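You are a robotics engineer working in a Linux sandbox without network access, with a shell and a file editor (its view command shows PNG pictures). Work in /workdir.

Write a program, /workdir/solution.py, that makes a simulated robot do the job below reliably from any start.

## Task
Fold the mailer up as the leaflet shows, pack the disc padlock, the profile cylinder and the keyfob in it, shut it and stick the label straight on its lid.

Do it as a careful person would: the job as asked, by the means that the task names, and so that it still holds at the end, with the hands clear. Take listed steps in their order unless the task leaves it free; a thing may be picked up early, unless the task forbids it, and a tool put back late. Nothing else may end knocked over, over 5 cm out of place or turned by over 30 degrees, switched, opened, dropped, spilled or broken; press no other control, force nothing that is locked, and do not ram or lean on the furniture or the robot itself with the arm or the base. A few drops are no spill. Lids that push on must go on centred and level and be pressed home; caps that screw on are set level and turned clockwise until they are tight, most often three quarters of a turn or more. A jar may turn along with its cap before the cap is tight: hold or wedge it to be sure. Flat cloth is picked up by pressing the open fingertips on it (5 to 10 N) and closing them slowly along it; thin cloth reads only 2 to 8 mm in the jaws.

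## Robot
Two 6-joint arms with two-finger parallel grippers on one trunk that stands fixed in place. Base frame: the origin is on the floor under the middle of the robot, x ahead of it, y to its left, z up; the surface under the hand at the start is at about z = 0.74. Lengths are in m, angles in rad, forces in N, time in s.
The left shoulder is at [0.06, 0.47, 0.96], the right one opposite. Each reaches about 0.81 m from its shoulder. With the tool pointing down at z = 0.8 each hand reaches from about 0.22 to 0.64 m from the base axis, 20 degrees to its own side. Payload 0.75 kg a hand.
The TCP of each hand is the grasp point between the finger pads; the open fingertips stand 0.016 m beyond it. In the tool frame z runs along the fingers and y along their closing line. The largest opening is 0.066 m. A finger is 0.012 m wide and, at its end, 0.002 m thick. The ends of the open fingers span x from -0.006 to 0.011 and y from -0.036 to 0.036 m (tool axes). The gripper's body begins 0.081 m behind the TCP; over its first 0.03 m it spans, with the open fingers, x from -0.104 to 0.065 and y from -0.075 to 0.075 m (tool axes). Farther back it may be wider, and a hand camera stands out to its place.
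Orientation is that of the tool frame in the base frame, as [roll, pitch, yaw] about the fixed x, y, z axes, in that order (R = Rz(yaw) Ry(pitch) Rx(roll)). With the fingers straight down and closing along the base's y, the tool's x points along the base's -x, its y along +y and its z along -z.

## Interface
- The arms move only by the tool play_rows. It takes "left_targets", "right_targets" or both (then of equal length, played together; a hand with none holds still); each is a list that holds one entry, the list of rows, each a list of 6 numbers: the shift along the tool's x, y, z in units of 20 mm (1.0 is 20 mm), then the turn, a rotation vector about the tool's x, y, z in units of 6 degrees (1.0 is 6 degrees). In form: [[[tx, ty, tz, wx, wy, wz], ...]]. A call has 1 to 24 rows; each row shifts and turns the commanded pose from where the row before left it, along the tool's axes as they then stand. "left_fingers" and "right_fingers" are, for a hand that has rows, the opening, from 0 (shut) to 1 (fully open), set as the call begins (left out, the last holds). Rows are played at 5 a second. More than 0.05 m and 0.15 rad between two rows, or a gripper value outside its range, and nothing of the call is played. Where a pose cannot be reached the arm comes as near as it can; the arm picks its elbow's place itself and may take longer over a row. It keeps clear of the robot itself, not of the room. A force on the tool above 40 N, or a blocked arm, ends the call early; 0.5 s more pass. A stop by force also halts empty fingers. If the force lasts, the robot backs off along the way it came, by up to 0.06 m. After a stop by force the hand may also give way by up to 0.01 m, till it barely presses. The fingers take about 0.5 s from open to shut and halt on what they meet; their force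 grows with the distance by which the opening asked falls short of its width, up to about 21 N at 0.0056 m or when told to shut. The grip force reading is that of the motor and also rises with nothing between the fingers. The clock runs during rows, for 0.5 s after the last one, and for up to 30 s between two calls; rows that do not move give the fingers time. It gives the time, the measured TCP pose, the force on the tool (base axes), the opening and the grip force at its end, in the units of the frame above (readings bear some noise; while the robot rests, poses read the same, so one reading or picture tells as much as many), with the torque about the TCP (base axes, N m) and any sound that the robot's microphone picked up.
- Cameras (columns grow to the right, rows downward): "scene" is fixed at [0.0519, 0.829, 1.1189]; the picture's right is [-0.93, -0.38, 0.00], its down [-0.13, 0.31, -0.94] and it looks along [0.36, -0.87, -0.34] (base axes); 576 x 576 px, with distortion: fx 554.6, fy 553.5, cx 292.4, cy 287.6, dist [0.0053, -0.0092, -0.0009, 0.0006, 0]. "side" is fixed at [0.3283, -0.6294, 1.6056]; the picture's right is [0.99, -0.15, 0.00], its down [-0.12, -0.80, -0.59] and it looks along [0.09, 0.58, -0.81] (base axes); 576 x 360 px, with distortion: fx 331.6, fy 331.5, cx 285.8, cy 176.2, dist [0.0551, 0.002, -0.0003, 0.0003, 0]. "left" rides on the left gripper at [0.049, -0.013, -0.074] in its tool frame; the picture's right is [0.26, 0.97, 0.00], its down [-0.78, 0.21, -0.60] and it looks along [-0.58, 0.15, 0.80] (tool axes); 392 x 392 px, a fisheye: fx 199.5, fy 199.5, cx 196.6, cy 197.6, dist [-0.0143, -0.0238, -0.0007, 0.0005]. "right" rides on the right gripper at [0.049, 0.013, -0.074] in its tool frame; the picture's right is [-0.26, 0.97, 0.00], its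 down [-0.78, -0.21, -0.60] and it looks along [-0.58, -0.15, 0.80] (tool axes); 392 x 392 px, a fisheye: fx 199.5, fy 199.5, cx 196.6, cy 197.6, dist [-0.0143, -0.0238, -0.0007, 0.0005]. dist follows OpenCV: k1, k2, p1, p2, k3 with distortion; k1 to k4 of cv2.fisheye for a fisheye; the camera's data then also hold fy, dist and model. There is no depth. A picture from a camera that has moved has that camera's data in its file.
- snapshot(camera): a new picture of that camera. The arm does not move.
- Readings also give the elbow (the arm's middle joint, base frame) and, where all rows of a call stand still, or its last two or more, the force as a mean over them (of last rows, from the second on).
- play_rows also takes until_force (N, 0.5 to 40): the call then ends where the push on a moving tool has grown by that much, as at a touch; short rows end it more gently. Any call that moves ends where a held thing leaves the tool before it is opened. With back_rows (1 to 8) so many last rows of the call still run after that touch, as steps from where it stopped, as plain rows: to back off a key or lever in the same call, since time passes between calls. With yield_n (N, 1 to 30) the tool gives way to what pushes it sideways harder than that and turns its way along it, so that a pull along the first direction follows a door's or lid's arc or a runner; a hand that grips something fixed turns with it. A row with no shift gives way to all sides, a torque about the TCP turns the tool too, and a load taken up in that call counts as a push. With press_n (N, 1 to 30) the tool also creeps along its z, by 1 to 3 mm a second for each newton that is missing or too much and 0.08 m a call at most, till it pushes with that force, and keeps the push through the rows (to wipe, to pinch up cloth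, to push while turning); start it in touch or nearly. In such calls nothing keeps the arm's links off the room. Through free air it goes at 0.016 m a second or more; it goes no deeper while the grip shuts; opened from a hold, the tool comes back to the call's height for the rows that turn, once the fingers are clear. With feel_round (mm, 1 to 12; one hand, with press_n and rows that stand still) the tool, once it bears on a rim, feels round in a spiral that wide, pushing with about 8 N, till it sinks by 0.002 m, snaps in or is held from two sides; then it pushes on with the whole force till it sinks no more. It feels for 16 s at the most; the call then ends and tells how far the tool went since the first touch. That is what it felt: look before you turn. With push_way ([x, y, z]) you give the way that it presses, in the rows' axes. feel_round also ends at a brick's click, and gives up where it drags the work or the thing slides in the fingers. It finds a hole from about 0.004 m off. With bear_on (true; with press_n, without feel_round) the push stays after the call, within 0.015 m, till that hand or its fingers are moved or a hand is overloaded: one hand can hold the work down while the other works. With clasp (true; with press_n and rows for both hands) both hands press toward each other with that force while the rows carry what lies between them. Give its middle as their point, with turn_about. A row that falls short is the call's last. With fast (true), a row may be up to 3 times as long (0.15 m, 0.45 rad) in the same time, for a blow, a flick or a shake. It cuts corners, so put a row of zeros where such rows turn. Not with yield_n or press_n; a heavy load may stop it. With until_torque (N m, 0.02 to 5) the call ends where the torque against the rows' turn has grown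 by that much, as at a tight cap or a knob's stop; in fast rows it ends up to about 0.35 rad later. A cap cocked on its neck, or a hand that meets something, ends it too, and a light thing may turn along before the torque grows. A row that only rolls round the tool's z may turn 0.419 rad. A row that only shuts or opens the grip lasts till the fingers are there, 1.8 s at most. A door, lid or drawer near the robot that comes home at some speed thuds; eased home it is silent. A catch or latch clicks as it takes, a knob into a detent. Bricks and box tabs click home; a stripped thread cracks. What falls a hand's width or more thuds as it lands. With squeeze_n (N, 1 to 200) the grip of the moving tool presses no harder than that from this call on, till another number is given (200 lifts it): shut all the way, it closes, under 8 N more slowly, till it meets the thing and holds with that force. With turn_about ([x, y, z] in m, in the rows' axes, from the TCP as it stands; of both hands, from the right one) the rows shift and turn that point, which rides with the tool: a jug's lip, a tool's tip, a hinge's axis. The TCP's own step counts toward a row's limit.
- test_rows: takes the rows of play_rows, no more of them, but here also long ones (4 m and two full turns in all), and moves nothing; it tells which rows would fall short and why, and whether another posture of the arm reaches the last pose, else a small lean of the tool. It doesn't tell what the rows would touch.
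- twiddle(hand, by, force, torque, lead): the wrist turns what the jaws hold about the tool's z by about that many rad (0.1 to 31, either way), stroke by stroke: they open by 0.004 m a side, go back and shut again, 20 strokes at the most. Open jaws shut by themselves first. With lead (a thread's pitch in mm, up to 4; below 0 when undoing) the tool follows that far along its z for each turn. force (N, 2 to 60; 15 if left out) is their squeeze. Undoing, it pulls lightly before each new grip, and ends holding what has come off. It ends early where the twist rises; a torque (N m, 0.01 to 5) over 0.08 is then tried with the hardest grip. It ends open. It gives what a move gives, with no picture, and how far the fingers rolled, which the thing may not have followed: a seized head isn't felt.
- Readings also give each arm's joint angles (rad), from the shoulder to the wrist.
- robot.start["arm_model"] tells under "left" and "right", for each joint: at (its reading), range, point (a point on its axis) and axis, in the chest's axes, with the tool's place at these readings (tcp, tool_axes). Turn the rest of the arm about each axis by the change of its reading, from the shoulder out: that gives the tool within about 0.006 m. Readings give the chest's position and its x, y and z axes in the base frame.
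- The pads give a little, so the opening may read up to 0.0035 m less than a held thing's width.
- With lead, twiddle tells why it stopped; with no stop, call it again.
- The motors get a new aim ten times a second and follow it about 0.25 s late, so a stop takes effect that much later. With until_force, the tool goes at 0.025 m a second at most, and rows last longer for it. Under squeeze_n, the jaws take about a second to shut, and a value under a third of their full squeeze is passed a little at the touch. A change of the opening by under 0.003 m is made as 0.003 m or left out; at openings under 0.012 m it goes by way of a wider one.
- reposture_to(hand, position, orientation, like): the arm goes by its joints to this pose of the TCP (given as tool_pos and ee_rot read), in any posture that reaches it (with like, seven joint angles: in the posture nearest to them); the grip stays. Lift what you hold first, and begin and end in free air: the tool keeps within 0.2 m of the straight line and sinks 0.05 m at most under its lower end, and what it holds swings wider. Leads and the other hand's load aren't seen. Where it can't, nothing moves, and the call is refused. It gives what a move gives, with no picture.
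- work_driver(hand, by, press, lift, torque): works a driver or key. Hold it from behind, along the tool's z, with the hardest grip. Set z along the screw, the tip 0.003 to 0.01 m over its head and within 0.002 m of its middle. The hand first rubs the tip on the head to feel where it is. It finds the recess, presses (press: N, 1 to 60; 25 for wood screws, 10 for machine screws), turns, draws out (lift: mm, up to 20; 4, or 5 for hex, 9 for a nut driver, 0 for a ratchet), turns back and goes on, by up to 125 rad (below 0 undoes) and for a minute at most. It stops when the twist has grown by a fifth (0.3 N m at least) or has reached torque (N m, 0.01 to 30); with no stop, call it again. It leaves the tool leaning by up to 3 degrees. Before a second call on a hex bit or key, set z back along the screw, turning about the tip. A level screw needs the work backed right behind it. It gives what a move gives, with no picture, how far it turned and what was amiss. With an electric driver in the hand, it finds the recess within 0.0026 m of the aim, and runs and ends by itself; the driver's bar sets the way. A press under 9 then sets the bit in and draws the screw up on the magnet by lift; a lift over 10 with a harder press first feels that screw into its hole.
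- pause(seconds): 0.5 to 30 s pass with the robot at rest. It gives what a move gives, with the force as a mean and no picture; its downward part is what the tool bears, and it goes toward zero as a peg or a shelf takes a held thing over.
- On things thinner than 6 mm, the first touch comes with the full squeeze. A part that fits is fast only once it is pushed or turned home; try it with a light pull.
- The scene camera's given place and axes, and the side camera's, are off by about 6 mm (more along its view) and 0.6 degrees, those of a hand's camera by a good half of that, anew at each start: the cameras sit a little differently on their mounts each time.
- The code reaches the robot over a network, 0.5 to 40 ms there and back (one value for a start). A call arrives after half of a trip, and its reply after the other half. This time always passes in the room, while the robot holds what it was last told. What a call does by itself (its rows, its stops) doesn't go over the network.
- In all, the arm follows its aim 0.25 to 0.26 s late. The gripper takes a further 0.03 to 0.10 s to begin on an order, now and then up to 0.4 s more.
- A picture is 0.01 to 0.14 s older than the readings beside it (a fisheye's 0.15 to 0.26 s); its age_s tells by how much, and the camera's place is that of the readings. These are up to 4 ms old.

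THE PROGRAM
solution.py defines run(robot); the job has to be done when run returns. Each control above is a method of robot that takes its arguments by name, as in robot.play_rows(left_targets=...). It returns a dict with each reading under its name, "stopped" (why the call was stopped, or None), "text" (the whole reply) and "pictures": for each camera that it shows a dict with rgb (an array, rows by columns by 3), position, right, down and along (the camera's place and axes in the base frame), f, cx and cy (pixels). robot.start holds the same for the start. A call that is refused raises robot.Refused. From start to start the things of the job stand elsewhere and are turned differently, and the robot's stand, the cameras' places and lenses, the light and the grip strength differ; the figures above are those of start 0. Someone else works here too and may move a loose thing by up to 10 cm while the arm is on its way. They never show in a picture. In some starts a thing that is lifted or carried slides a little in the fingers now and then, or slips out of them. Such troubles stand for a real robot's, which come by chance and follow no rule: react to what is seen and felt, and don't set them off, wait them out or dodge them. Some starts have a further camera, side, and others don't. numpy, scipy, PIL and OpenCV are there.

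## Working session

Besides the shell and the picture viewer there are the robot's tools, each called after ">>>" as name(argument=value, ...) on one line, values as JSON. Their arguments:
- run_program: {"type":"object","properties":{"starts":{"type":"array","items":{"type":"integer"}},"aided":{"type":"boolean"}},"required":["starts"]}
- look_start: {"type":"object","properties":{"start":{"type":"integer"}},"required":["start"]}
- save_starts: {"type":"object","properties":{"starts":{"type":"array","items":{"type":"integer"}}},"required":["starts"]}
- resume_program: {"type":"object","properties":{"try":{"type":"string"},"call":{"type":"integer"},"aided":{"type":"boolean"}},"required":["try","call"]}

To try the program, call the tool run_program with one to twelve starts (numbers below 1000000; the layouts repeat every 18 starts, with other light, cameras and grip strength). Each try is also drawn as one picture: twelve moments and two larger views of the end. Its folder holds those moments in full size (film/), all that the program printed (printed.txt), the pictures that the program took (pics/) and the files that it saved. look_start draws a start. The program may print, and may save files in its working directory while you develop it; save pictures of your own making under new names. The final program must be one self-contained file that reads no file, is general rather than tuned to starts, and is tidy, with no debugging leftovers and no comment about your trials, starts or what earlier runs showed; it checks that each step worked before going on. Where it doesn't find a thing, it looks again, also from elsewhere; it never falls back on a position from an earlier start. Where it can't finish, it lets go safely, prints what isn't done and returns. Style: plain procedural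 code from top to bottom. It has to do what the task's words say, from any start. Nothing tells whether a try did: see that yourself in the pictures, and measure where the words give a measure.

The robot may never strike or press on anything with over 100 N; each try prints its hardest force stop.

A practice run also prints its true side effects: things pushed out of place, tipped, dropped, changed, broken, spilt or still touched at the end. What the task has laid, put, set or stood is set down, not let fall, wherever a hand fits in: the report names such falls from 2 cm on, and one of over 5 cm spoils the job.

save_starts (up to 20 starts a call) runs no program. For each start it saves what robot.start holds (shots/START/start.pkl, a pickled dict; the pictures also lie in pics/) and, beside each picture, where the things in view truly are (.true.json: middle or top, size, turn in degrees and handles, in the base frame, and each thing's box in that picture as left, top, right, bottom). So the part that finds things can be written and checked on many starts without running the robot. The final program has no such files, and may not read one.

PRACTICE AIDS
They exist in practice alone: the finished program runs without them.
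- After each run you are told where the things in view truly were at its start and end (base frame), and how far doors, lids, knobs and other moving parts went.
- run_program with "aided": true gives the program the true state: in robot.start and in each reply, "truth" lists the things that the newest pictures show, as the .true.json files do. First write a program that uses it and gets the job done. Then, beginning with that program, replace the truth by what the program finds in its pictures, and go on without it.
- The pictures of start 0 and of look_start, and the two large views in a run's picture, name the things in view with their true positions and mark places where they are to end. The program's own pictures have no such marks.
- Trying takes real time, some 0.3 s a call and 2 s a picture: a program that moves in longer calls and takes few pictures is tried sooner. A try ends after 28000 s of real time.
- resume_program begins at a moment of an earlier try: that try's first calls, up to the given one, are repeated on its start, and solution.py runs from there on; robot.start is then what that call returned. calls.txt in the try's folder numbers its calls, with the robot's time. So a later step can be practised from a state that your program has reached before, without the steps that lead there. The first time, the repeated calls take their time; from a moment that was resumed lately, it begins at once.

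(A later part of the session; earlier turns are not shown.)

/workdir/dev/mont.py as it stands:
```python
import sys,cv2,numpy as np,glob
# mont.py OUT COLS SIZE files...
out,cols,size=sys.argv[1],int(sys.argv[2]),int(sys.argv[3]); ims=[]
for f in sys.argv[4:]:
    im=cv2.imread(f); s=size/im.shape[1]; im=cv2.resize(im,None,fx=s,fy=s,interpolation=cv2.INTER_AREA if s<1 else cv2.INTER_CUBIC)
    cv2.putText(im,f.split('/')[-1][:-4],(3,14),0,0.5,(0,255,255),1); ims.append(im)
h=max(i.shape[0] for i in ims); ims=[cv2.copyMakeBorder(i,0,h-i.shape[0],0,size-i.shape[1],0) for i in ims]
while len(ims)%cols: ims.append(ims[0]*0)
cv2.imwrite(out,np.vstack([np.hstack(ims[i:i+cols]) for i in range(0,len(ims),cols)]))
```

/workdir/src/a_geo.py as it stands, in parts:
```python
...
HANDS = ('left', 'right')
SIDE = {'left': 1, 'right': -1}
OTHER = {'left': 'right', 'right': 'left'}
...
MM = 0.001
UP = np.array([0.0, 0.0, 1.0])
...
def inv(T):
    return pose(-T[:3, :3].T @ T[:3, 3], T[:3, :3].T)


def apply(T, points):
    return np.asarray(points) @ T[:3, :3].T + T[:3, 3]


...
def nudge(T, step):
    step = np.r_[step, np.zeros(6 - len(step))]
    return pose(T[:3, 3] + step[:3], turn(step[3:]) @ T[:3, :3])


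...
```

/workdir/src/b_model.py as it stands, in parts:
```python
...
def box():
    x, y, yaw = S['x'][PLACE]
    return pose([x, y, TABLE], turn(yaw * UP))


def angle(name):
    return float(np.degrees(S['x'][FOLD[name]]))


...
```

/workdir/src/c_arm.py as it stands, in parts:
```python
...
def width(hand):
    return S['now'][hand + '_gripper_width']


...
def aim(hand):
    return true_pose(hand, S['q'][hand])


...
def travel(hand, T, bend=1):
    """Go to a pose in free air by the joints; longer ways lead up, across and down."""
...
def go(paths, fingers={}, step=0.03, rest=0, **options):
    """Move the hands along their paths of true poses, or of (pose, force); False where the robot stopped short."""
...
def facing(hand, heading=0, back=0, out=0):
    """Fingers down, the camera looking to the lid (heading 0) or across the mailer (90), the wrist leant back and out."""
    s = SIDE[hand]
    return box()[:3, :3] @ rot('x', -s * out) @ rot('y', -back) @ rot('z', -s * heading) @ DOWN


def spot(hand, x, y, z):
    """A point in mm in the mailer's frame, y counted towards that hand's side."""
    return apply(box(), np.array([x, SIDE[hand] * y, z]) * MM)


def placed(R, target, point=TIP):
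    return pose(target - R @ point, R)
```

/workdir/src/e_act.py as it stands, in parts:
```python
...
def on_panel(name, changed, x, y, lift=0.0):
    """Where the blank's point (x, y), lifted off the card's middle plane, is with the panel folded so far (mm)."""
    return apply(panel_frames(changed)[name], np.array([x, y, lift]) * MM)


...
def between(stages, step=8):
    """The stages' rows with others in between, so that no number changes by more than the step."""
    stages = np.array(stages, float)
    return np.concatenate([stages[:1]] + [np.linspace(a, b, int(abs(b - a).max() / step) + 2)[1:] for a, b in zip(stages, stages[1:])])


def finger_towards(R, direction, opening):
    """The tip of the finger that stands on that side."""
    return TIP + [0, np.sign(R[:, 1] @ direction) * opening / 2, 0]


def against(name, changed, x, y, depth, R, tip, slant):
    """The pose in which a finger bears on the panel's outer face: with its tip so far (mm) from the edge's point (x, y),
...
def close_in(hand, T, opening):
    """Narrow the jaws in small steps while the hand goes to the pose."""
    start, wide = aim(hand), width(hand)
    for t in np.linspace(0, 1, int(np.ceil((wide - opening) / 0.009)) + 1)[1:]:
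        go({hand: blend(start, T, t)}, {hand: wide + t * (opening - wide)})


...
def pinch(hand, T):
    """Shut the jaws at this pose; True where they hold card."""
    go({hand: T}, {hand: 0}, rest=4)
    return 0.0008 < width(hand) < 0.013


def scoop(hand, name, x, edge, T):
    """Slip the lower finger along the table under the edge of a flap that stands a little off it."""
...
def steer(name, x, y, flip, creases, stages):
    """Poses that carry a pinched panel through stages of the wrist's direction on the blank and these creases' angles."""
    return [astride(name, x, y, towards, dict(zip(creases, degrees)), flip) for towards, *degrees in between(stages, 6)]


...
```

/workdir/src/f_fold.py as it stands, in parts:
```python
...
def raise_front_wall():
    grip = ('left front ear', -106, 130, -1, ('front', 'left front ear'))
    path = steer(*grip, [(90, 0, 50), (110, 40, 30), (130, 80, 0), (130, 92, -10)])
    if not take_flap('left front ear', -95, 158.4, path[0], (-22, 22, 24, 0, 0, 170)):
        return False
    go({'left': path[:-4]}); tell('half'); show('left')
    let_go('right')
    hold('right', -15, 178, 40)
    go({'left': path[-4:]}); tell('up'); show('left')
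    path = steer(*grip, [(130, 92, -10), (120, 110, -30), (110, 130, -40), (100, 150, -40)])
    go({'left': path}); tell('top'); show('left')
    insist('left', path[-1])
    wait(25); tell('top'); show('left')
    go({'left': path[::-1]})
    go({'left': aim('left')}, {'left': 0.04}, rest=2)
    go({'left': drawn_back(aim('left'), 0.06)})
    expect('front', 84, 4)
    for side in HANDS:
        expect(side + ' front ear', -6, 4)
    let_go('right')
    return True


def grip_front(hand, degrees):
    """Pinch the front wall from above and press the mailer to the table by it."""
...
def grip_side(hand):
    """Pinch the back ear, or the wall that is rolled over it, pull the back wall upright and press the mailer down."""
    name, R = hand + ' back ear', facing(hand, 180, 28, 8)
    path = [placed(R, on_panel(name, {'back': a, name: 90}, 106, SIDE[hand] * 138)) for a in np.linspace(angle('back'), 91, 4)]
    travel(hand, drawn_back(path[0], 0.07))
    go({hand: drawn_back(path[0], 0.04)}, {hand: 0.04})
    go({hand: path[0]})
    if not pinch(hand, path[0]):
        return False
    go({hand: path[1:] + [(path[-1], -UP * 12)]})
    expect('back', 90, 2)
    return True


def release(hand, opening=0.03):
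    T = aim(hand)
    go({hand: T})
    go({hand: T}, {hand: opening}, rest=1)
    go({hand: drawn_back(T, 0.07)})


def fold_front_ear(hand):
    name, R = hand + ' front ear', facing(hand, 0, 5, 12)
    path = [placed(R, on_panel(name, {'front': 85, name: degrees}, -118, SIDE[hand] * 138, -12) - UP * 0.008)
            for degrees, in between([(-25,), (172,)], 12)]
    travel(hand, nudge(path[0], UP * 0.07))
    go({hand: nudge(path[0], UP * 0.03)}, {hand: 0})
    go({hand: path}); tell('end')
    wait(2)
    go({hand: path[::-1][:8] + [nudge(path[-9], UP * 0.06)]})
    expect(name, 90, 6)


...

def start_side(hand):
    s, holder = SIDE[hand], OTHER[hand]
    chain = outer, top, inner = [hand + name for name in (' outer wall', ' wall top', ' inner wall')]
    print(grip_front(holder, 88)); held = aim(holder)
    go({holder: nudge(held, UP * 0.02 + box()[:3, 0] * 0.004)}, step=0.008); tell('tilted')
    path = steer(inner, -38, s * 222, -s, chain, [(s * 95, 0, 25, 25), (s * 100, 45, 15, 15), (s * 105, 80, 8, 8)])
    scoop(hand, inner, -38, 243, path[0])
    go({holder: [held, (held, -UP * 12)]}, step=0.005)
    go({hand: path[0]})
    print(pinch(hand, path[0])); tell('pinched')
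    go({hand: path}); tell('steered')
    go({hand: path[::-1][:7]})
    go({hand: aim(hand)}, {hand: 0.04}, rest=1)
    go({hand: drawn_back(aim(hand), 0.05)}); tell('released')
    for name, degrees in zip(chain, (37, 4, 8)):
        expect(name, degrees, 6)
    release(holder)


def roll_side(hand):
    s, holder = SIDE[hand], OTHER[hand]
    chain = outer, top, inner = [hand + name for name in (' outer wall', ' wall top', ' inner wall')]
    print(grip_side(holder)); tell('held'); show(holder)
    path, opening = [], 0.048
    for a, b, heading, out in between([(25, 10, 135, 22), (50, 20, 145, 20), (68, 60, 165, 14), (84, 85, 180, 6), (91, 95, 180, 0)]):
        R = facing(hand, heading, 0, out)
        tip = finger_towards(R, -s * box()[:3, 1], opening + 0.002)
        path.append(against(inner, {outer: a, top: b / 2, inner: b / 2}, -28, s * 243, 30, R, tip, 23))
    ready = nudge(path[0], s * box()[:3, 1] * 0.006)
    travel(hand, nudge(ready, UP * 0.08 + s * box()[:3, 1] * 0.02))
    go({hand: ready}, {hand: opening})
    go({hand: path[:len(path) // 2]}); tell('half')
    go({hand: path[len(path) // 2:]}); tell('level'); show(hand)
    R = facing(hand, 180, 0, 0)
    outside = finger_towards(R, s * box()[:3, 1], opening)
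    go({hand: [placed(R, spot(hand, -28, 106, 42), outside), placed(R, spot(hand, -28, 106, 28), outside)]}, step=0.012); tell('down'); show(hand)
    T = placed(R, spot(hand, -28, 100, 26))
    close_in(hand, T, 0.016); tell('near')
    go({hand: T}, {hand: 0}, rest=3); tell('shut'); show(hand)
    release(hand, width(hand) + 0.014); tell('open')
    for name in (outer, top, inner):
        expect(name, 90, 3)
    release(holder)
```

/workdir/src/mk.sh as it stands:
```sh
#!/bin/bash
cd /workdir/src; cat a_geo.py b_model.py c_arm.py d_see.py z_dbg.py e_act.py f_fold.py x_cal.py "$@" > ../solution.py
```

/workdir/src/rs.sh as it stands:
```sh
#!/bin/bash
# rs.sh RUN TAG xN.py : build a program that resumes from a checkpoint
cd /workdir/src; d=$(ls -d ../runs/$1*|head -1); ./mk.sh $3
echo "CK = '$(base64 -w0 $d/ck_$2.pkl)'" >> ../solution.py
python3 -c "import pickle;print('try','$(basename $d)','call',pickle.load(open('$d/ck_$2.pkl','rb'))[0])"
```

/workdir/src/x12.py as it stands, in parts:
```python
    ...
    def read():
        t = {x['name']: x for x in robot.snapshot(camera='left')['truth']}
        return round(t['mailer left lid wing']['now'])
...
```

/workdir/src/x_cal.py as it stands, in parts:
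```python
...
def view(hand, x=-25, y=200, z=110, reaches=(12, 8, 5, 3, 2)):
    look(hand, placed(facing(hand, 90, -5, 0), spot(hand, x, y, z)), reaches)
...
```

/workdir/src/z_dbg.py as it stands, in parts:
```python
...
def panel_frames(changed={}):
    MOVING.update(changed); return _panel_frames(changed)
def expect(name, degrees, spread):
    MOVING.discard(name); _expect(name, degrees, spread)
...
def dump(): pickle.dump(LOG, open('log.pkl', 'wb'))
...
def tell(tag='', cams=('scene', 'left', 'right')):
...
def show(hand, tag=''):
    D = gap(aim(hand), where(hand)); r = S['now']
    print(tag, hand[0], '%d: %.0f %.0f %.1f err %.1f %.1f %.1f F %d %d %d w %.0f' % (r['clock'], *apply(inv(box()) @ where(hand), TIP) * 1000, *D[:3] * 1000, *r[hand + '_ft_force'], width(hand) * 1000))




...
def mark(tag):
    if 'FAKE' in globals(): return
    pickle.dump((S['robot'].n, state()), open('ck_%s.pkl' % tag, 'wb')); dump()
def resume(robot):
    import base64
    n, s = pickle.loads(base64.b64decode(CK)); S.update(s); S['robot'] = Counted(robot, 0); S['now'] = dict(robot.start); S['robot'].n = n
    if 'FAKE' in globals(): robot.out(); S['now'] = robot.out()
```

View /workdir/v/m.jpg

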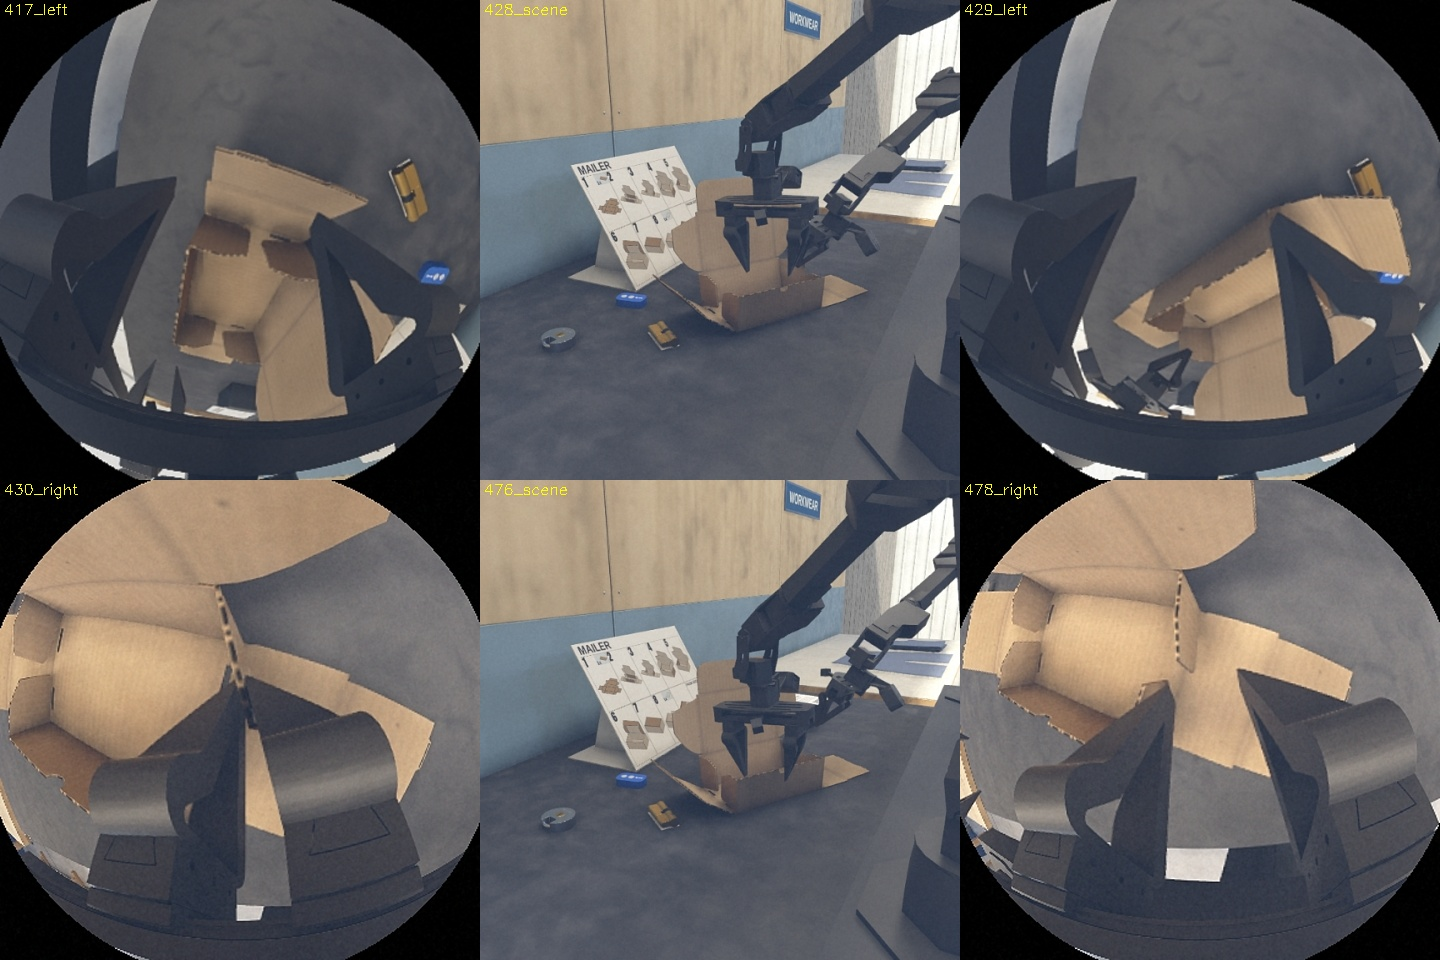

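```bash
cd /workdir/src; python3 - <<'E'
s=open('f_fold.py').read()
s=s.replace('''    name, R = hand + ' back ear', facing(hand, 180, 28, 8)
    path = [placed(R, on_panel(name, {'back': a, name: 90}, 106, SIDE[hand] * 138)) for a in np.linspace(angle('back'), 91, 4)]
''','''    name = hand + ' back ear'
    frames = [panel_frames({'back': a, name: 90})[name] for a in np.linspace(angle('back'), 92, 4)]
    upright = placed(facing(hand, 180, 30, 5), apply(frames[-1], np.array([106, SIDE[hand] * 138, 0]) * MM))
    path = [frame @ inv(frames[-1]) @ upright for frame in frames]
''')
s=s.replace("    go({hand: path[1:] + [(path[-1], -UP * 12)]})\n","    go({hand: path[1:]}); tell('upright')\n    go({hand: (path[-1], -UP * 12)})\n")
s=s.replace("print(grip_side(holder)); tell('held'); show(holder)","print(grip_side(holder)); A = tell('held'); show(holder)\n    if A.get('back', 0) < 84: dump(); raise SystemExit")
open('f_fold.py','w').write(s)
E
cat > x15.py <<'E'
def run(robot):
    resume(robot)
    for hand in HANDS:
        if hand == 'right': start_side(hand); view(hand, -25, 200, 150); mark('started' + hand)
        roll_side(hand)
        view(hand); mark(hand)
        if tell().get(hand + ' outer wall', 0) < 80: break
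E
./rs.sh 039 startedleft x15.py;  python3 fake.py 12 | grep -v '^--' | grep -v True | grep -v 'left [oiw]' | grep -v feeder
```

```text
try 039_start12 call 373
   17.5 CLOSE left front ear left 2 [-28. 100.  26.]
calls 112 time 73.0
```

>>> resume_program(try="039_start12", call=373, aided=true)

```text
start 12: the program ran to its end; ended at 576 s after 65 calls; force stops 0; side effects: none; picture: runs/040_start12/film.png
truly, at the start (base frame, m): mailer middle [0.336, 0.004, 0.741], turned -64.0 degrees; disc padlock middle [0.687, 0.405, 0.749], turned -6.0 degrees; mailer inside top [0.34, 0.006, 0.743], turned -64.0 degrees; profile cylinder middle [0.541, 0.304, 0.748], turned 146.0 degrees; keyfob middle [0.681, 0.216, 0.748], turned 13.0 degrees; label middle [0.5, -0.33, 0.815], turned -95.0 degrees; mailer right outer wall middle [0.396, -0.119, 0.741], turned to 0.0 degrees (shut 90.0, open 0.0); mailer front wall middle [0.251, -0.038, 0.741], turned to 0.0 degrees (shut 90.0, open 0.0); mailer left lid wing middle [0.454, 0.192, 0.741], turned to 0.0 degrees (shut 90.0, open 0.0); mailer back wall middle [0.422, 0.046, 0.741], turned to -0.0 degrees (shut 90.0, open 0.0); mailer right front ear middle [0.308, -0.152, 0.741], turned to -0.0 degrees (shut 90.0, open 0.0); mailer right wall top middle [0.412, -0.152, 0.741], turned to 0.0 degrees (shut 90.0, open 0.0); mailer right back ear middle [0.476, -0.07, 0.741], turned to 0.0 degrees (shut 90.0, open 0.0); mailer left back ear middle [0.364, 0.159, 0.741], turned to 0.0 degrees (shut 90.0, open 0.0); mailer right inner wall middle [0.428, -0.185, 0.741], turned to 0.0 degrees (shut 90.0, open 0.0); mailer left outer wall middle [0.276, 0.127, 0.741], turned to 0.0 degrees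 (shut 90.0, open 0.0)
truly, at the end (base frame, m): mailer middle [0.421, 0.105, 0.741], turned -108.0 degrees; disc padlock middle [0.687, 0.405, 0.749], turned -6.0 degrees; mailer inside top [0.425, 0.103, 0.743], turned -108.0 degrees; profile cylinder middle [0.541, 0.304, 0.748], turned 146.0 degrees; keyfob middle [0.681, 0.216, 0.748], turned 13.0 degrees; label middle [0.5, -0.33, 0.815], turned -95.0 degrees; mailer right lid wing middle [0.449, -0.028, 0.869], turned to 0.1 degrees (shut 90.0, open 0.0); mailer right front ear middle [0.357, 0.025, 0.775], turned to 97.9 degrees (shut 90.0, open 0.0); mailer right back ear middle [0.422, -0.009, 0.776], turned to 74.9 degrees (shut 90.0, open 0.0); mailer right outer wall middle [0.378, -0.025, 0.742], turned to 0.3 degrees (shut 90.0, open 0.0); mailer right wall top middle [0.366, -0.06, 0.742], turned to 0.1 degrees (shut 90.0, open 0.0); mailer left front ear middle [0.419, 0.209, 0.775], turned to 93.5 degrees (shut 90.0, open 0.0); mailer left inner wall middle [0.48, 0.283, 0.806], turned to 8.8 degrees (shut 90.0, open 0.0); mailer right inner wall middle [0.355, -0.095, 0.743], turned to 0.9 degrees (shut 90.0, open 0.0); mailer left wall top middle [0.472, 0.258, 0.781], turned to 3.5 degrees (shut 90.0, open 0.0); mailer left outer wall middle [0.463, 0.229, 0.76], turned to 33.6 degrees (shut 90.0, open 0.0)
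truly, parts that move: mailer right outer wall turns from 90 (shut) to 0 (open) degrees: 0 at the start, 0 to 5.7 on the way, 0.3 at the end; mailer front wall turns from 90 (shut) to 0 (open) degrees: 0 at the start, 0 to 92.2 on the way, 88 at the end; mailer left lid wing turns from 90 (shut) to 0 (open) degrees: 0 at the start, 0 to 4.3 on the way, 4.3 at the end; mailer back wall turns from 90 (shut) to 0 (open) degrees: -0 at the start, -0 to 91.1 on the way, 85.9 at the end; mailer right front ear turns from 90 (shut) to 0 (open) degrees: -0 at the start, -0 to 98.1 on the way, 97.9 at the end; mailer right wall top turns from 90 (shut) to 0 (open) degrees: 0 at the start, -0.1 to 0.1 on the way, 0.1 at the end; mailer right back ear turns from 90 (shut) to 0 (open) degrees: 0 at the start, 0 to 93.4 on the way, 74.9 at the end; mailer left back ear turns from 90 (shut) to 0 (open) degrees: 0 at the start, 0 to 92.6 on the way, 92.6 at the end
upright t539 (32 22 -18 tilt 5) back=91 front=88 lid=2 LIW=9 ROW=5 RBE=72 RFE=98
True
held t541 (32 21 -18 tilt 5) back=91 front=88 lid=2 LIW=9 ROW=6 RBE=72 RFE=98
 r 541: 22 -101 44.4 err 0.0 -1.1 -0.3 F 6 9 7 w 2
half t550 (32 21 -18 tilt 6) back=91 front=99 LOW=36 LWT=4 LFE=94 ROW=6 RBE=72 RFE=98
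level t553 (32 20 -18 tilt 6) back=91 front=88 LOW=36 LFE=94 ROW=6 RBE=72 RFE=98
 l 553: -29 87 69.6 err -1.0 0.9 -0.4 F -6 5 0 w 48
down t554 (35 19 -19 tilt 4) back=91 front=92 LOW=36 LFE=94 ROW=4 RBE=71 RFE=98
 l 554: -30 81 28.5 err -1.8 -1.4 0.5 F -1 0 5 w 48
near t558 (35 19 -19 tilt 4) back=91 front=89 LOW=36 LFE=94 ROW=4 RBE=71 RFE=98
shut t560 (35 19 -19 tilt 5) back=91 front=88 LOW=36 LFE=94 ROW=5 RBE=71 RFE=98
 l 560: -27 99 25.8 err 0.9 -1.3 -0.2 F 3 -3 -4 w 0
open t564 (35 19 -19 tilt 5) back=91 front=88 LOW=36 LFE=94 ROW=5 RBE=71 RFE=98
look left 0.12 [0.391 0.09  0.038] back=96 front=87 lid=4 LOW=96 LWT=90 LIW=90 LBE=90 LFE=93 RBE=97 RFE=98
 t576 (30 15 -20 tilt 0) back=87 front=87 LOW=34 LWT=4 LIW=9 LFE=94 RBE=75 RFE=98
```

```bash
cd /workdir/src; sed -i "s/facing(hand, 180, 30, 5), apply/facing(hand, 180, 30, -3), apply/" f_fold.py; sed -i "s/if A.get('back', 0) < 84: dump()/if 'FAKE' not in globals() and abs(S['truth']['mailer']['yaw'] + 90) > 8: dump()/" f_fold.py; ./rs.sh 039 startedleft x15.py;  python3 fake.py 12 | grep -v '^--' | grep -v True | grep -v 'left [oiw]' | grep -v feeder
```

```text
try 039_start12 call 373
   17.7 CLOSE left front ear left 2 [-28. 100.  26.]
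calls 112 time 73.2
```

>>> resume_program(try="039_start12", call=373, aided=true)

```text
start 12: the program ran to its end; ended at 576 s after 65 calls; force stops 0; side effects: none; picture: runs/041_start12/film.png
truly, at the start (base frame, m): mailer middle [0.336, 0.004, 0.741], turned -64.0 degrees; disc padlock middle [0.687, 0.405, 0.749], turned -6.0 degrees; mailer inside top [0.34, 0.006, 0.743], turned -64.0 degrees; profile cylinder middle [0.541, 0.304, 0.748], turned 146.0 degrees; keyfob middle [0.681, 0.216, 0.748], turned 13.0 degrees; label middle [0.5, -0.33, 0.815], turned -95.0 degrees; mailer right outer wall middle [0.396, -0.119, 0.741], turned to 0.0 degrees (shut 90.0, open 0.0); mailer front wall middle [0.251, -0.038, 0.741], turned to 0.0 degrees (shut 90.0, open 0.0); mailer left lid wing middle [0.454, 0.192, 0.741], turned to 0.0 degrees (shut 90.0, open 0.0); mailer back wall middle [0.422, 0.046, 0.741], turned to -0.0 degrees (shut 90.0, open 0.0); mailer right front ear middle [0.308, -0.152, 0.741], turned to -0.0 degrees (shut 90.0, open 0.0); mailer right wall top middle [0.412, -0.152, 0.741], turned to 0.0 degrees (shut 90.0, open 0.0); mailer right back ear middle [0.476, -0.07, 0.741], turned to 0.0 degrees (shut 90.0, open 0.0); mailer left back ear middle [0.364, 0.159, 0.741], turned to 0.0 degrees (shut 90.0, open 0.0); mailer right inner wall middle [0.428, -0.185, 0.741], turned to 0.0 degrees (shut 90.0, open 0.0); mailer left outer wall middle [0.276, 0.127, 0.741], turned to 0.0 degrees (shut 90.0, open 0.0)
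truly, at the end (base frame, m): mailer middle [0.381, 0.088, 0.741], turned -88.0 degrees; disc padlock middle [0.687, 0.405, 0.749], turned -6.0 degrees; mailer inside top [0.385, 0.088, 0.743], turned -88.0 degrees; profile cylinder middle [0.541, 0.304, 0.748], turned 146.0 degrees; keyfob middle [0.681, 0.216, 0.748], turned 13.0 degrees; label middle [0.5, -0.33, 0.815], turned -95.0 degrees; mailer right front ear middle [0.348, -0.009, 0.775], turned to 97.8 degrees (shut 90.0, open 0.0); mailer left wall top middle [0.377, 0.233, 0.797], turned to 52.9 degrees (shut 90.0, open 0.0); mailer right lid wing middle [0.453, -0.027, 0.869], turned to 0.1 degrees (shut 90.0, open 0.0); mailer left inner wall middle [0.378, 0.201, 0.81], turned to 58.5 degrees (shut 90.0, open 0.0); mailer right back ear middle [0.421, -0.01, 0.776], turned to 91.2 degrees (shut 90.0, open 0.0); mailer left lid wing middle [0.444, 0.207, 0.869], turned to 4.2 degrees (shut 90.0, open 0.0); mailer left outer wall middle [0.378, 0.213, 0.767], turned to 50.3 degrees (shut 90.0, open 0.0); mailer right outer wall middle [0.385, -0.049, 0.742], turned to 0.0 degrees (shut 90.0, open 0.0); mailer lid middle [0.45, 0.09, 0.868], turned to 2.4 degrees (shut 90.0, open 0.0); mailer left front ear middle [0.343, 0.187, 0.775], turned to 89.2 degrees (shut 90.0, open 0.0)
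truly, parts that move: mailer right outer wall turns from 90 (shut) to 0 (open) degrees: 0 at the start, 0 to 0.6 on the way, 0 at the end; mailer front wall turns from 90 (shut) to 0 (open) degrees: 0 at the start, 0 to 88.2 on the way, 87 at the end; mailer left lid wing turns from 90 (shut) to 0 (open) degrees: 0 at the start, 0 to 4.3 on the way, 4.2 at the end; mailer back wall turns from 90 (shut) to 0 (open) degrees: -0 at the start, -0 to 85.9 on the way, 85.9 at the end; mailer right front ear turns from 90 (shut) to 0 (open) degrees: -0 at the start, -0 to 98.1 on the way, 97.8 at the end; mailer right wall top turns from 90 (shut) to 0 (open) degrees: 0 at the start, -0.1 to 0 on the way, -0.1 at the end; mailer right back ear turns from 90 (shut) to 0 (open) degrees: 0 at the start, 0 to 93.4 on the way, 91.2 at the end; mailer left back ear turns from 90 (shut) to 0 (open) degrees: 0 at the start, 0 to 92.6 on the way, 89.1 at the end
upright t539 (-6 2 2 tilt 1) back=84 front=88 LIW=9 LW=4 RBE=92 RFE=98
True
held t541 (-8 2 1 tilt 0) back=84 front=88 LIW=9 LW=4 RBE=91 RFE=98
 r 541: 20 -102 43.0 err -1.7 -1.4 -1.6 F 1 -1 4 w 2
half t551 (-8 2 1 tilt 0) back=84 front=87 LOW=72 LWT=8 LIW=13 LFE=94 RBE=91 RFE=98
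level t553 (-8 1 1 tilt 0) back=84 front=87 LOW=90 LWT=72 LIW=21 LBE=92 LFE=94 RBE=91 RFE=98
 l 553: -27 89 70.7 err 1.3 3.2 0.7 F -5 7 3 w 48
down t555 (-8 1 1 tilt 0) back=84 front=88 LOW=89 LWT=92 LIW=46 LBE=90 LFE=94 RBE=91 RFE=98
 l 555: -29 81 28.1 err -1.1 -1.2 0.1 F -1 1 4 w 48
near t559 (-7 1 1 tilt 0) back=87 front=89 LOW=89 LWT=85 LIW=82 LBE=89 LFE=90 RBE=91 RFE=98
shut t561 (-6 -1 1 tilt 0) back=87 front=88 LOW=90 LWT=71 LIW=109 LBE=90 LFE=90 RBE=92 RFE=98
 l 561: -26 98 29.5 err 1.7 -2.0 3.4 F 0 -2 0 w 8
open t564 (-10 3 1 tilt 0) back=86 front=87 LOW=51 LWT=53 LIW=59 LFE=89 LW=4 RBE=91 RFE=98
look left 0.53 [0.384 0.1   0.023] back=88 front=89 lid=2 LOW=98 LWT=90 LIW=90 LBE=83 LFE=93 LW=2 RBE=96 RFE=98
 t575 (-3 -12 1 tilt 0) back=85 front=86 lid=2 LOW=50 LWT=53 LIW=58 LFE=89 LW=4 RBE=91 RFE=98
```

```bash
cd /workdir/src; python3 - <<'E'
s=open('f_fold.py').read()
s=s.replace("np.linspace(angle('back'), 92, 4)","np.linspace(angle('back'), 96, 4)").replace("facing(hand, 180, 30, -3), apply","facing(hand, 180, 34, -3), apply")
s=s.replace("tell('shut'); show(hand)\n","tell('shut'); show(hand)\n    go({hand: (T, -UP * 10)}, rest=1); tell('10'); show(hand)\n    go({hand: (T, -UP * 20)}, rest=1); tell('20'); show(hand)\n")
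s=s.replace("; tell('upright')","").replace("; tell('half')","").replace("; tell('tilted')","").replace("; tell('pinched')","").replace("; tell('steered')","")
open('f_fold.py','w').write(s)
E
./rs.sh 039 startedleft x15.py;  python3 fake.py 12 | grep -v '^--' | grep -v True | grep -v 'left [oiw]' | grep -v feeder
```

```text
try 039_start12 call 373
   5.0 CLOSE right front ear right 2 [  19. -100.   42.]
   19.1 CLOSE left front ear left 2 [-28. 100.  26.]
   20.6 CLOSE left front ear left 2 [-28. 100.  26.]
   26.2 CLOSE right front ear right 2 [  19. -100.   42.]
calls 116 time 82.6
```

>>> resume_program(try="039_start12", call=373, aided=true)

```text
start 12: the program ran to its end; ended at 580 s after 67 calls; force stops 1, the hardest at 44 N; side effects: none; picture: runs/042_start12/film.png
truly, at the start (base frame, m): mailer middle [0.336, 0.004, 0.741], turned -64.0 degrees; disc padlock middle [0.687, 0.405, 0.749], turned -6.0 degrees; mailer inside top [0.34, 0.006, 0.743], turned -64.0 degrees; profile cylinder middle [0.541, 0.304, 0.748], turned 146.0 degrees; keyfob middle [0.681, 0.216, 0.748], turned 13.0 degrees; label middle [0.5, -0.33, 0.815], turned -95.0 degrees; mailer right outer wall middle [0.396, -0.119, 0.741], turned to 0.0 degrees (shut 90.0, open 0.0); mailer front wall middle [0.251, -0.038, 0.741], turned to 0.0 degrees (shut 90.0, open 0.0); mailer left lid wing middle [0.454, 0.192, 0.741], turned to 0.0 degrees (shut 90.0, open 0.0); mailer back wall middle [0.422, 0.046, 0.741], turned to -0.0 degrees (shut 90.0, open 0.0); mailer right front ear middle [0.308, -0.152, 0.741], turned to -0.0 degrees (shut 90.0, open 0.0); mailer right wall top middle [0.412, -0.152, 0.741], turned to 0.0 degrees (shut 90.0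, open 0.0); mailer right back ear middle [0.476, -0.07, 0.741], turned to 0.0 degrees (shut 90.0, open 0.0); mailer left back ear middle [0.364, 0.159, 0.741], turned to 0.0 degrees (shut 90.0, open 0.0); mailer right inner wall middle [0.428, -0.185, 0.741], turned to 0.0 degrees (shut 90.0, open 0.0); mailer left outer wall middle [0.276, 0.127, 0.741], turned to 0.0 degrees (shut 90.0, open 0.0)
truly, at the end (base frame, m): mailer middle [0.399, 0.033, 0.741], turned -78.0 degrees; disc padlock middle [0.687, 0.405, 0.749], turned -6.0 degrees; mailer inside top [0.403, 0.034, 0.743], turned -78.0 degrees; profile cylinder middle [0.541, 0.304, 0.748], turned 146.0 degrees; keyfob middle [0.681, 0.216, 0.748], turned 13.0 degrees; label middle [0.5, -0.33, 0.815], turned -95.0 degrees; mailer right front ear middle [0.385, -0.069, 0.775], turned to 97.9 degrees (shut 90.0, open 0.0); mailer front wall middle [0.338, 0.019, 0.775], turned to 88.1 degrees (shut 90.0, open 0.0); mailer right back ear middle [0.456, -0.055, 0.776], turned to 93.6 degrees (shut 90.0, open 0.0); mailer right lid wing middle [0.493, -0.066, 0.869], turned to 0.1 degrees (shut 90.0, open 0.0); mailer left inner wall middle [0.365, 0.185, 0.804], turned to 31.4 degrees (shut 90.0, open 0.0); mailer lid middle [0.468, 0.048, 0.868], turned to 1.7 degrees (shut 90.0, open 0.0); mailer left wall top middle [0.363, 0.195, 0.77], turned to 55.8 degrees (shut 90.0, open 0.0); mailer back wall middle [0.462, 0.047, 0.775], turned to 84.8 degrees (shut 90.0, open 0.0); mailer right outer wall middle [0.428, -0.101, 0.742], turned to 0.0 degrees (shut 90.0, open 0.0); mailer left lid wing middle [0.441, 0.162, 0.869], turned to 4.6 degrees (shut 90.0, open 0.0)
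truly, parts that move: mailer right outer wall turns from 90 (shut) to 0 (open) degrees: 0 at the start, 0 to 1 on the way, 0 at the end; mailer front wall turns from 90 (shut) to 0 (open) degrees: 0 at the start, 0 to 88.2 on the way, 88.1 at the end; mailer left lid wing turns from 90 (shut) to 0 (open) degrees: 0 at the start, 0 to 8 on the way, 4.6 at the end; mailer back wall turns from 90 (shut) to 0 (open) degrees: -0 at the start, -0 to 92.2 on the way, 84.8 at the end; mailer right front ear turns from 90 (shut) to 0 (open) degrees: -0 at the start, -0 to 98.1 on the way, 97.9 at the end; mailer right wall top turns from 90 (shut) to 0 (open) degrees: 0 at the start, -0.1 to 0 on the way, -0.1 at the end; mailer right back ear turns from 90 (shut) to 0 (open) degrees: 0 at the start, 0 to 113.7 on the way, 93.6 at the end; mailer left back ear turns from 90 (shut) to 0 (open) degrees: 0 at the start, 0 to 92.8 on the way, 92.8 at the end
True
held t541 (-6 0 1 tilt 1) back=92 front=88 LIW=9 LW=4 RBE=93 RFE=98
 r 541: 19 -102 42.5 err 0.1 -2.1 0.8 F 2 0 5 w 2
level t553 (11 -55 11 tilt 0) back=92 front=87 LOW=27 LWT=38 LIW=64 LFE=94 LW=8 RBE=114 RFE=98
 l 553: -23 111 64.6 err 5.4 24.6 -5.4 F -13 21 5 w 46
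   ! 555.4 stopped in row 5 (left hand): the force on the tool passed its limit at 44 N (the readings are from after the stop); the commanded pose is now the measured one []
down t555 (10 -53 12 tilt 0) back=91 front=88 LOW=27 LWT=91 LIW=35 LBE=92 LFE=93 LW=5 RBE=110 RFE=98
 l 555: -22 98 54.5 err 0.0 0.0 0.0 F 1 0 0 w 48
near t559 (10 -53 12 tilt 0) back=92 front=89 LOW=11 LWT=94 LIW=47 LBE=93 LFE=92 RBE=110 RFE=98
shut t561 (10 -53 12 tilt 0) back=92 front=89 LOW=9 LWT=87 LIW=44 LBE=93 LFE=92 RBE=110 RFE=98
 l 561: -24 96 33.4 err 3.7 -3.8 7.4 F 0 1 2 w 0
10 t562 (10 -53 12 tilt 0) back=92 front=89 LOW=2 LWT=87 LIW=44 LBE=93 LFE=92 RBE=110 RFE=98
 l 562: -29 101 25.3 err -1.3 0.6 -0.6 F 1 0 3 w 0
20 t564 (10 -53 12 tilt 0) back=92 front=89 LWT=86 LIW=43 LBE=93 LFE=92 RBE=110 RFE=98
 l 564: -35 107 16.7 err -7.0 6.4 -9.3 F 0 2 4 w 0
open t569 (10 -53 12 tilt 0) back=92 front=88 LWT=56 LIW=31 LFE=92 LW=5 RBE=110 RFE=98
look left 0.39 [0.392 0.074 0.215] back=90 front=90 LOW=95 LWT=90 LIW=90 LBE=84 LFE=90 RBE=96 RFE=97
 t579 (7 -41 0 tilt 0) back=85 front=88 lid=2 LWT=56 LIW=31 LW=5 RBE=94 RFE=98
```

```bash
cd /workdir/src; python3 - <<'E'
s=open('f_fold.py').read()
a=s.index("def start_side")
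s=s[:a]+'''def roll_side(hand):
    s, holder = SIDE[hand], OTHER[hand]
    chain = outer, top, inner = [hand + name for name in (' outer wall', ' wall top', ' inner wall')]
    print(grip_front(holder, 88)); held = aim(holder)
    go({holder: nudge(held, UP * 0.02 + box()[:3, 0] * 0.004)}, step=0.008)
    path = steer(inner, -38, s * 222, -s, chain, [(s * 95, 0, 25, 25), (s * 100, 45, 15, 15), (s * 105, 85, 8, 8)])
    scoop(hand, inner, -38, 243, path[0])
    go({holder: [held, (held, -UP * 14)]}, step=0.005)
    go({hand: path[0]})
    print(pinch(hand, path[0]))
    go({hand: path + path[::-1][:7]})
    release(hand, 0.04); tell('released')
    for name, degrees in zip(chain, (40, 4, 8)):
        expect(name, degrees, 6)
    path, opening = [], 0.048
    for a, b, heading, out in between([(27, 10, 135, 22), (52, 20, 145, 20), (70, 60, 165, 14), (84, 85, 180, 6), (91, 95, 180, 0)]):
        R = facing(hand, heading, 0, out)
        tip = finger_towards(R, -s * box()[:3, 1], opening + 0.002)
        path.append(against(inner, {outer: a, top: b / 2, inner: b / 2}, -28, s * 243, 30, R, tip, 23))
    ready = nudge(path[0], s * box()[:3, 1] * 0.006)
    travel(hand, nudge(ready, UP * 0.08 + s * box()[:3, 1] * 0.02))
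    go({hand: ready}, {hand: opening})
    go({hand: path}); tell('level'); show(hand)
    outside = finger_towards(R, s * box()[:3, 1], opening)
    go({hand: [placed(R, spot(hand, -28, 106, z), outside) for z in (42, 28)]}, step=0.012); mark('down' + hand)
    T = placed(R, spot(hand, -28, 100, 26))
    if hand == 'left':
        release(holder)
        print(grip_side(holder)); tell('upright')
    close_in(hand, T, 0.016); tell('near')
    go({hand: T}, {hand: 0}, rest=3); tell('shut'); show(hand)
    go({hand: (T, -UP * 10)}, rest=1); tell('10'); show(hand)
    go({hand: (T, -UP * 20)}, rest=1); tell('20'); show(hand)
    release(hand, width(hand) + 0.014); tell('open')
    for name in chain:
        expect(name, 90, 3)
    release(holder)
'''
s=s.replace("; tell('end')","")
open('f_fold.py','w').write(s)
E
cat > x15.py <<'E'
def run(robot):
    resume(robot)
    for hand in HANDS:
        roll_side(hand)
        view(hand); mark(hand)
        if tell().get(hand + ' outer wall', 0) < 80: break
E
./rs.sh 038 fears x15.py;  python3 fake.py 12 | grep -v '^--' | grep -v True | grep -v 'left [oiw]' | grep -v feeder
```

```text
try 038_start12 call 324
   53.6 REPOSE tuck left 13 [-27.  98. 111.]
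   97.7 REPOSE tuck right 13 [-27. -98. 112.]
calls 124 time 98.4
```

>>> resume_program(try="038_start12", call=324, aided=true)

```text
start 12: the program ran to its end; ended at 575 s after 96 calls; force stops 0; side effects: none; picture: runs/043_start12/film.png
truly, at the start (base frame, m): mailer middle [0.336, 0.004, 0.741], turned -64.0 degrees; disc padlock middle [0.687, 0.405, 0.749], turned -6.0 degrees; mailer inside top [0.34, 0.006, 0.743], turned -64.0 degrees; profile cylinder middle [0.541, 0.304, 0.748], turned 146.0 degrees; keyfob middle [0.681, 0.216, 0.748], turned 13.0 degrees; label middle [0.5, -0.33, 0.815], turned -95.0 degrees; mailer right outer wall middle [0.396, -0.119, 0.741], turned to 0.0 degrees (shut 90.0, open 0.0); mailer front wall middle [0.251, -0.038, 0.741], turned to 0.0 degrees (shut 90.0, open 0.0); mailer left lid wing middle [0.454, 0.192, 0.741], turned to 0.0 degrees (shut 90.0, open 0.0); mailer back wall middle [0.422, 0.046, 0.741], turned to -0.0 degrees (shut 90.0, open 0.0); mailer right front ear middle [0.308, -0.152, 0.741], turned to -0.0 degrees (shut 90.0, open 0.0); mailer right wall top middle [0.412, -0.152, 0.741], turned to 0.0 degrees (shut 90.0, open 0.0); mailer right back ear middle [0.476, -0.07, 0.741], turned to 0.0 degrees (shut 90.0, open 0.0); mailer left back ear middle [0.364, 0.159, 0.741], turned to 0.0 degrees (shut 90.0, open 0.0); mailer right inner wall middle [0.428, -0.185, 0.741], turned to 0.0 degrees (shut 90.0, open 0.0); mailer left outer wall middle [0.276, 0.127, 0.741], turned to 0.0 degrees (shut 90.0, open 0.0)
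truly, at the end (base frame, m): mailer middle [0.381, 0.087, 0.741], turned -89.0 degrees; disc padlock middle [0.687, 0.405, 0.749], turned -6.0 degrees; mailer inside top [0.385, 0.087, 0.743], turned -89.0 degrees; profile cylinder middle [0.541, 0.304, 0.748], turned 146.0 degrees; keyfob middle [0.681, 0.216, 0.748], turned 13.0 degrees; label middle [0.5, -0.33, 0.815], turned -95.0 degrees; mailer right front ear middle [0.347, -0.01, 0.775], turned to 97.9 degrees (shut 90.0, open 0.0); mailer left wall top middle [0.38, 0.232, 0.797], turned to 32.1 degrees (shut 90.0, open 0.0); mailer left inner wall middle [0.38, 0.203, 0.815], turned to 70.6 degrees (shut 90.0, open 0.0); mailer right lid wing middle [0.451, -0.03, 0.869], turned to 0.1 degrees (shut 90.0, open 0.0); mailer right back ear middle [0.419, -0.013, 0.776], turned to 89.7 degrees (shut 90.0, open 0.0); mailer right outer wall middle [0.383, -0.05, 0.742], turned to 0.0 degrees (shut 90.0, open 0.0); mailer left outer wall middle [0.38, 0.211, 0.768], turned to 51.3 degrees (shut 90.0, open 0.0); mailer left lid wing middle [0.451, 0.204, 0.869], turned to -4.7 degrees (shut 90.0, open 0.0); mailer front wall middle [0.319, 0.086, 0.775], turned to 88.0 degrees (shut 90.0, open 0.0); mailer left front ear middle [0.345, 0.186, 0.775], turned to 89.8 degrees (shut 90.0, open 0.0)
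truly, parts that move: mailer right outer wall turns from 90 (shut) to 0 (open) degrees: 0 at the start, 0 to 1.1 on the way, 0 at the end; mailer front wall turns from 90 (shut) to 0 (open) degrees: 0 at the start, 0 to 90.9 on the way, 88 at the end; mailer left lid wing turns from 90 (shut) to 0 (open) degrees: 0 at the start, -4.7 to 4.3 on the way, -4.7 at the end; mailer back wall turns from 90 (shut) to 0 (open) degrees: -0 at the start, -0 to 85.8 on the way, 85.8 at the end; mailer right front ear turns from 90 (shut) to 0 (open) degrees: -0 at the start, -0 to 98.1 on the way, 97.9 at the end; mailer right wall top turns from 90 (shut) to 0 (open) degrees: 0 at the start, -0.1 to 0 on the way, -0.1 at the end; mailer right back ear turns from 90 (shut) to 0 (open) degrees: 0 at the start, 0 to 93.4 on the way, 89.7 at the end; mailer left back ear turns from 90 (shut) to 0 (open) degrees: 0 at the start, 0 to 99.3 on the way, 89.5 at the end
True
True
released t516 (-4 2 0 tilt 0) back=74 front=88 LWT=5 LIW=10 LFE=94 LW=4 RBE=93 RFE=98
level t528 (-4 1 0 tilt 0) back=75 front=88 LOW=90 LWT=57 LIW=36 LBE=99 LFE=95 LW=4 RBE=93 RFE=98
 l 528: -24 89 72.3 err 3.6 2.7 2.2 F -6 8 5 w 48
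   ! 539.8 stopped (left hand): the held thing left the tool; the commanded pose is now the measured one ['stopped (left hand): the held thing left the tool; the commanded pose is now the measured one']
True
upright t549 (-7 0 0 tilt 0) back=91 front=88 LOW=88 LWT=41 LIW=98 LBE=90 LFE=94 RBE=91 RFE=98
near t553 (-6 -2 0 tilt 0) back=91 front=88 LOW=90 LWT=49 LIW=122 LBE=90 LFE=90 RBE=91 RFE=98
shut t555 (-6 -2 0 tilt 0) back=92 front=88 LOW=90 LWT=57 LIW=123 LBE=90 LFE=90 RBE=91 RFE=98
 l 555: -23 96 33.8 err 4.5 -3.6 7.7 F 6 -6 0 w 8
10 t556 (-6 -2 0 tilt 0) back=92 front=88 LOW=90 LWT=58 LIW=122 LBE=90 LFE=90 RBE=91 RFE=98
 l 556: -23 96 33.9 err 4.5 -3.4 7.8 F 3 -3 1 w 8
20 t558 (-6 -2 0 tilt 0) back=92 front=88 LOW=90 LWT=58 LIW=121 LBE=90 LFE=90 RBE=91 RFE=98
 l 558: -23 96 33.9 err 4.4 -3.2 7.8 F 6 -4 9 w 8
open t563 (-8 1 -1 tilt 0) back=91 front=89 LOW=52 LWT=32 LIW=71 LFE=90 LW=-5 RBE=90 RFE=98
look left 0.49 [0.383 0.088 0.007] back=86 front=90 lid=3 LOW=94 LWT=89 LIW=90 LBE=94 LFE=84 RBE=93 RFE=94
 t574 (-2 -1 1 tilt 0) back=86 front=88 LOW=51 LWT=32 LIW=71 LFE=90 LW=-5 RBE=90 RFE=98
```

```bash
cd /workdir; p=runs/043_start12/pics; ls $p | grep png | tail -16 | tr '\n' ' '; f=($(ls $p/*.png | tail -10)); python3 dev/mont.py v/m.jpg 3 520 ${f[@]:0:3}
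```

```text
437_scene.png 438_left.png 439_right.png 441_scene.png 442_left.png 443_right.png 445_scene.png 446_left.png 447_right.png 451_scene.png 452_left.png 453_right.png 463_left.png 464_scene.png 465_left.png 466_right.png 
```

View /workdir/v/m.jpg

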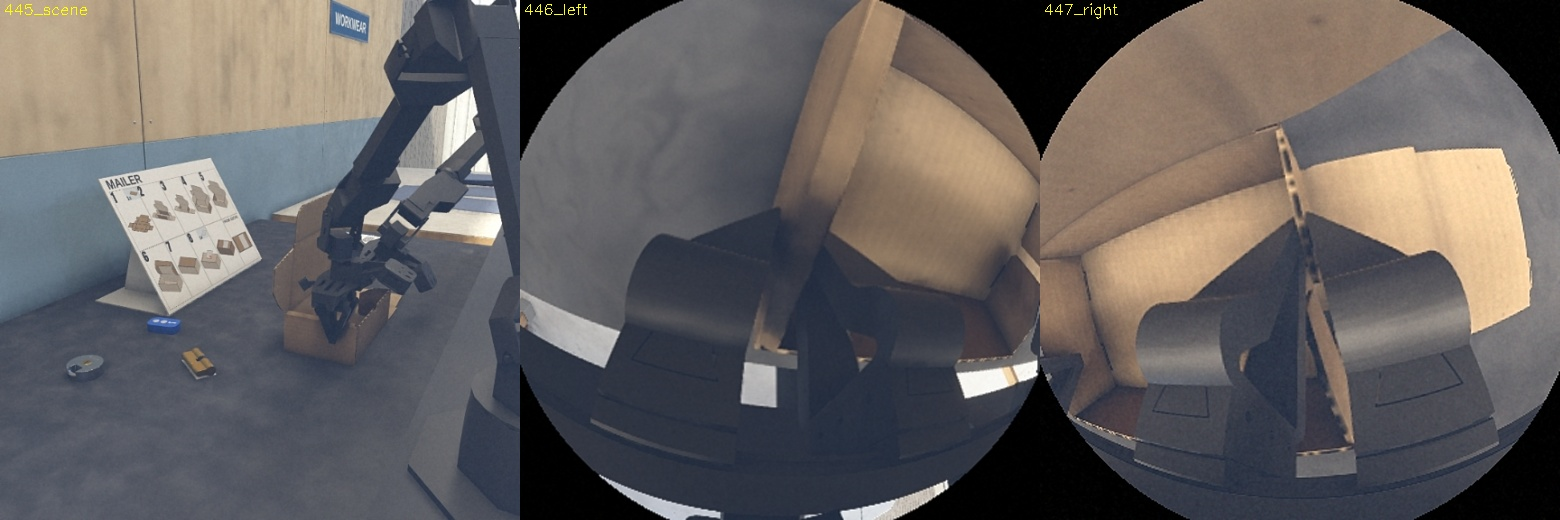

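```bash
cd /workdir/src; python3 - <<'E'
s=open('f_fold.py').read()
s=s.replace("np.linspace(angle('back'), 96, 4)","np.linspace(angle('back'), 92, 4)").replace("facing(hand, 180, 34, -3), apply","facing(hand, 180, 30, -3), apply")
s=s.replace('''        expect(name, degrees, 6)
    path, opening = [], 0.048
''','''        expect(name, degrees, 6)
    release(holder)


def swing_side(hand):
    s, holder = SIDE[hand], OTHER[hand]
    chain = outer, top, inner = [hand + name for name in (' outer wall', ' wall top', ' inner wall')]
    print(grip_side(holder))
    path, opening = [], 0.048
''')
a=s.index("    T = placed(R, spot(hand, -28, 100, 26))")
s=s[:a]+'''

def lock_side(hand):
    s, holder, R = SIDE[hand], OTHER[hand], facing(hand, 180, 0, 0)
    chain = outer, top, inner = [hand + name for name in (' outer wall', ' wall top', ' inner wall')]
    T = placed(R, spot(hand, -28, 100, 24))
    close_in(hand, T, 0.016); tell('near')
    go({hand: nudge(T, -UP * 0.002)}, {hand: 0}, rest=6, squeeze_n=3); tell('shut'); show(hand)
    for k in (4, 8):
        go({hand: (nudge(T, -UP * k * MM), -UP * k)}, rest=1); tell(k); show(hand)
    go({hand: (nudge(T, -UP * k * MM), -UP * 15)}, {hand: 0}, rest=4, squeeze_n=8); tell(k); show(hand)
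    go({hand: aim(hand)}, squeeze_n=200)
    release(hand, width(hand) + 0.014); tell('open')
    for name in chain:
        expect(name, 90, 3)
    release(holder)
'''
open('f_fold.py','w').write(s)
E
cat > x15.py <<'E'
def run(robot):
    resume(robot)
    swing_side('left'); lock_side('left'); mark('left')
E
./rs.sh 039 startedleft x15.py;  python3 fake.py 12 | grep -v '^--' | grep -v True | grep -v 'left [oiw]' | grep -v feeder
```

```text
try 039_start12 call 373
   18.2 CLOSE left front ear left 1 [-28. 100.  20.]
   21.2 CLOSE left front ear left 1 [-28. 100.  16.]
calls 36 time 29.1
```

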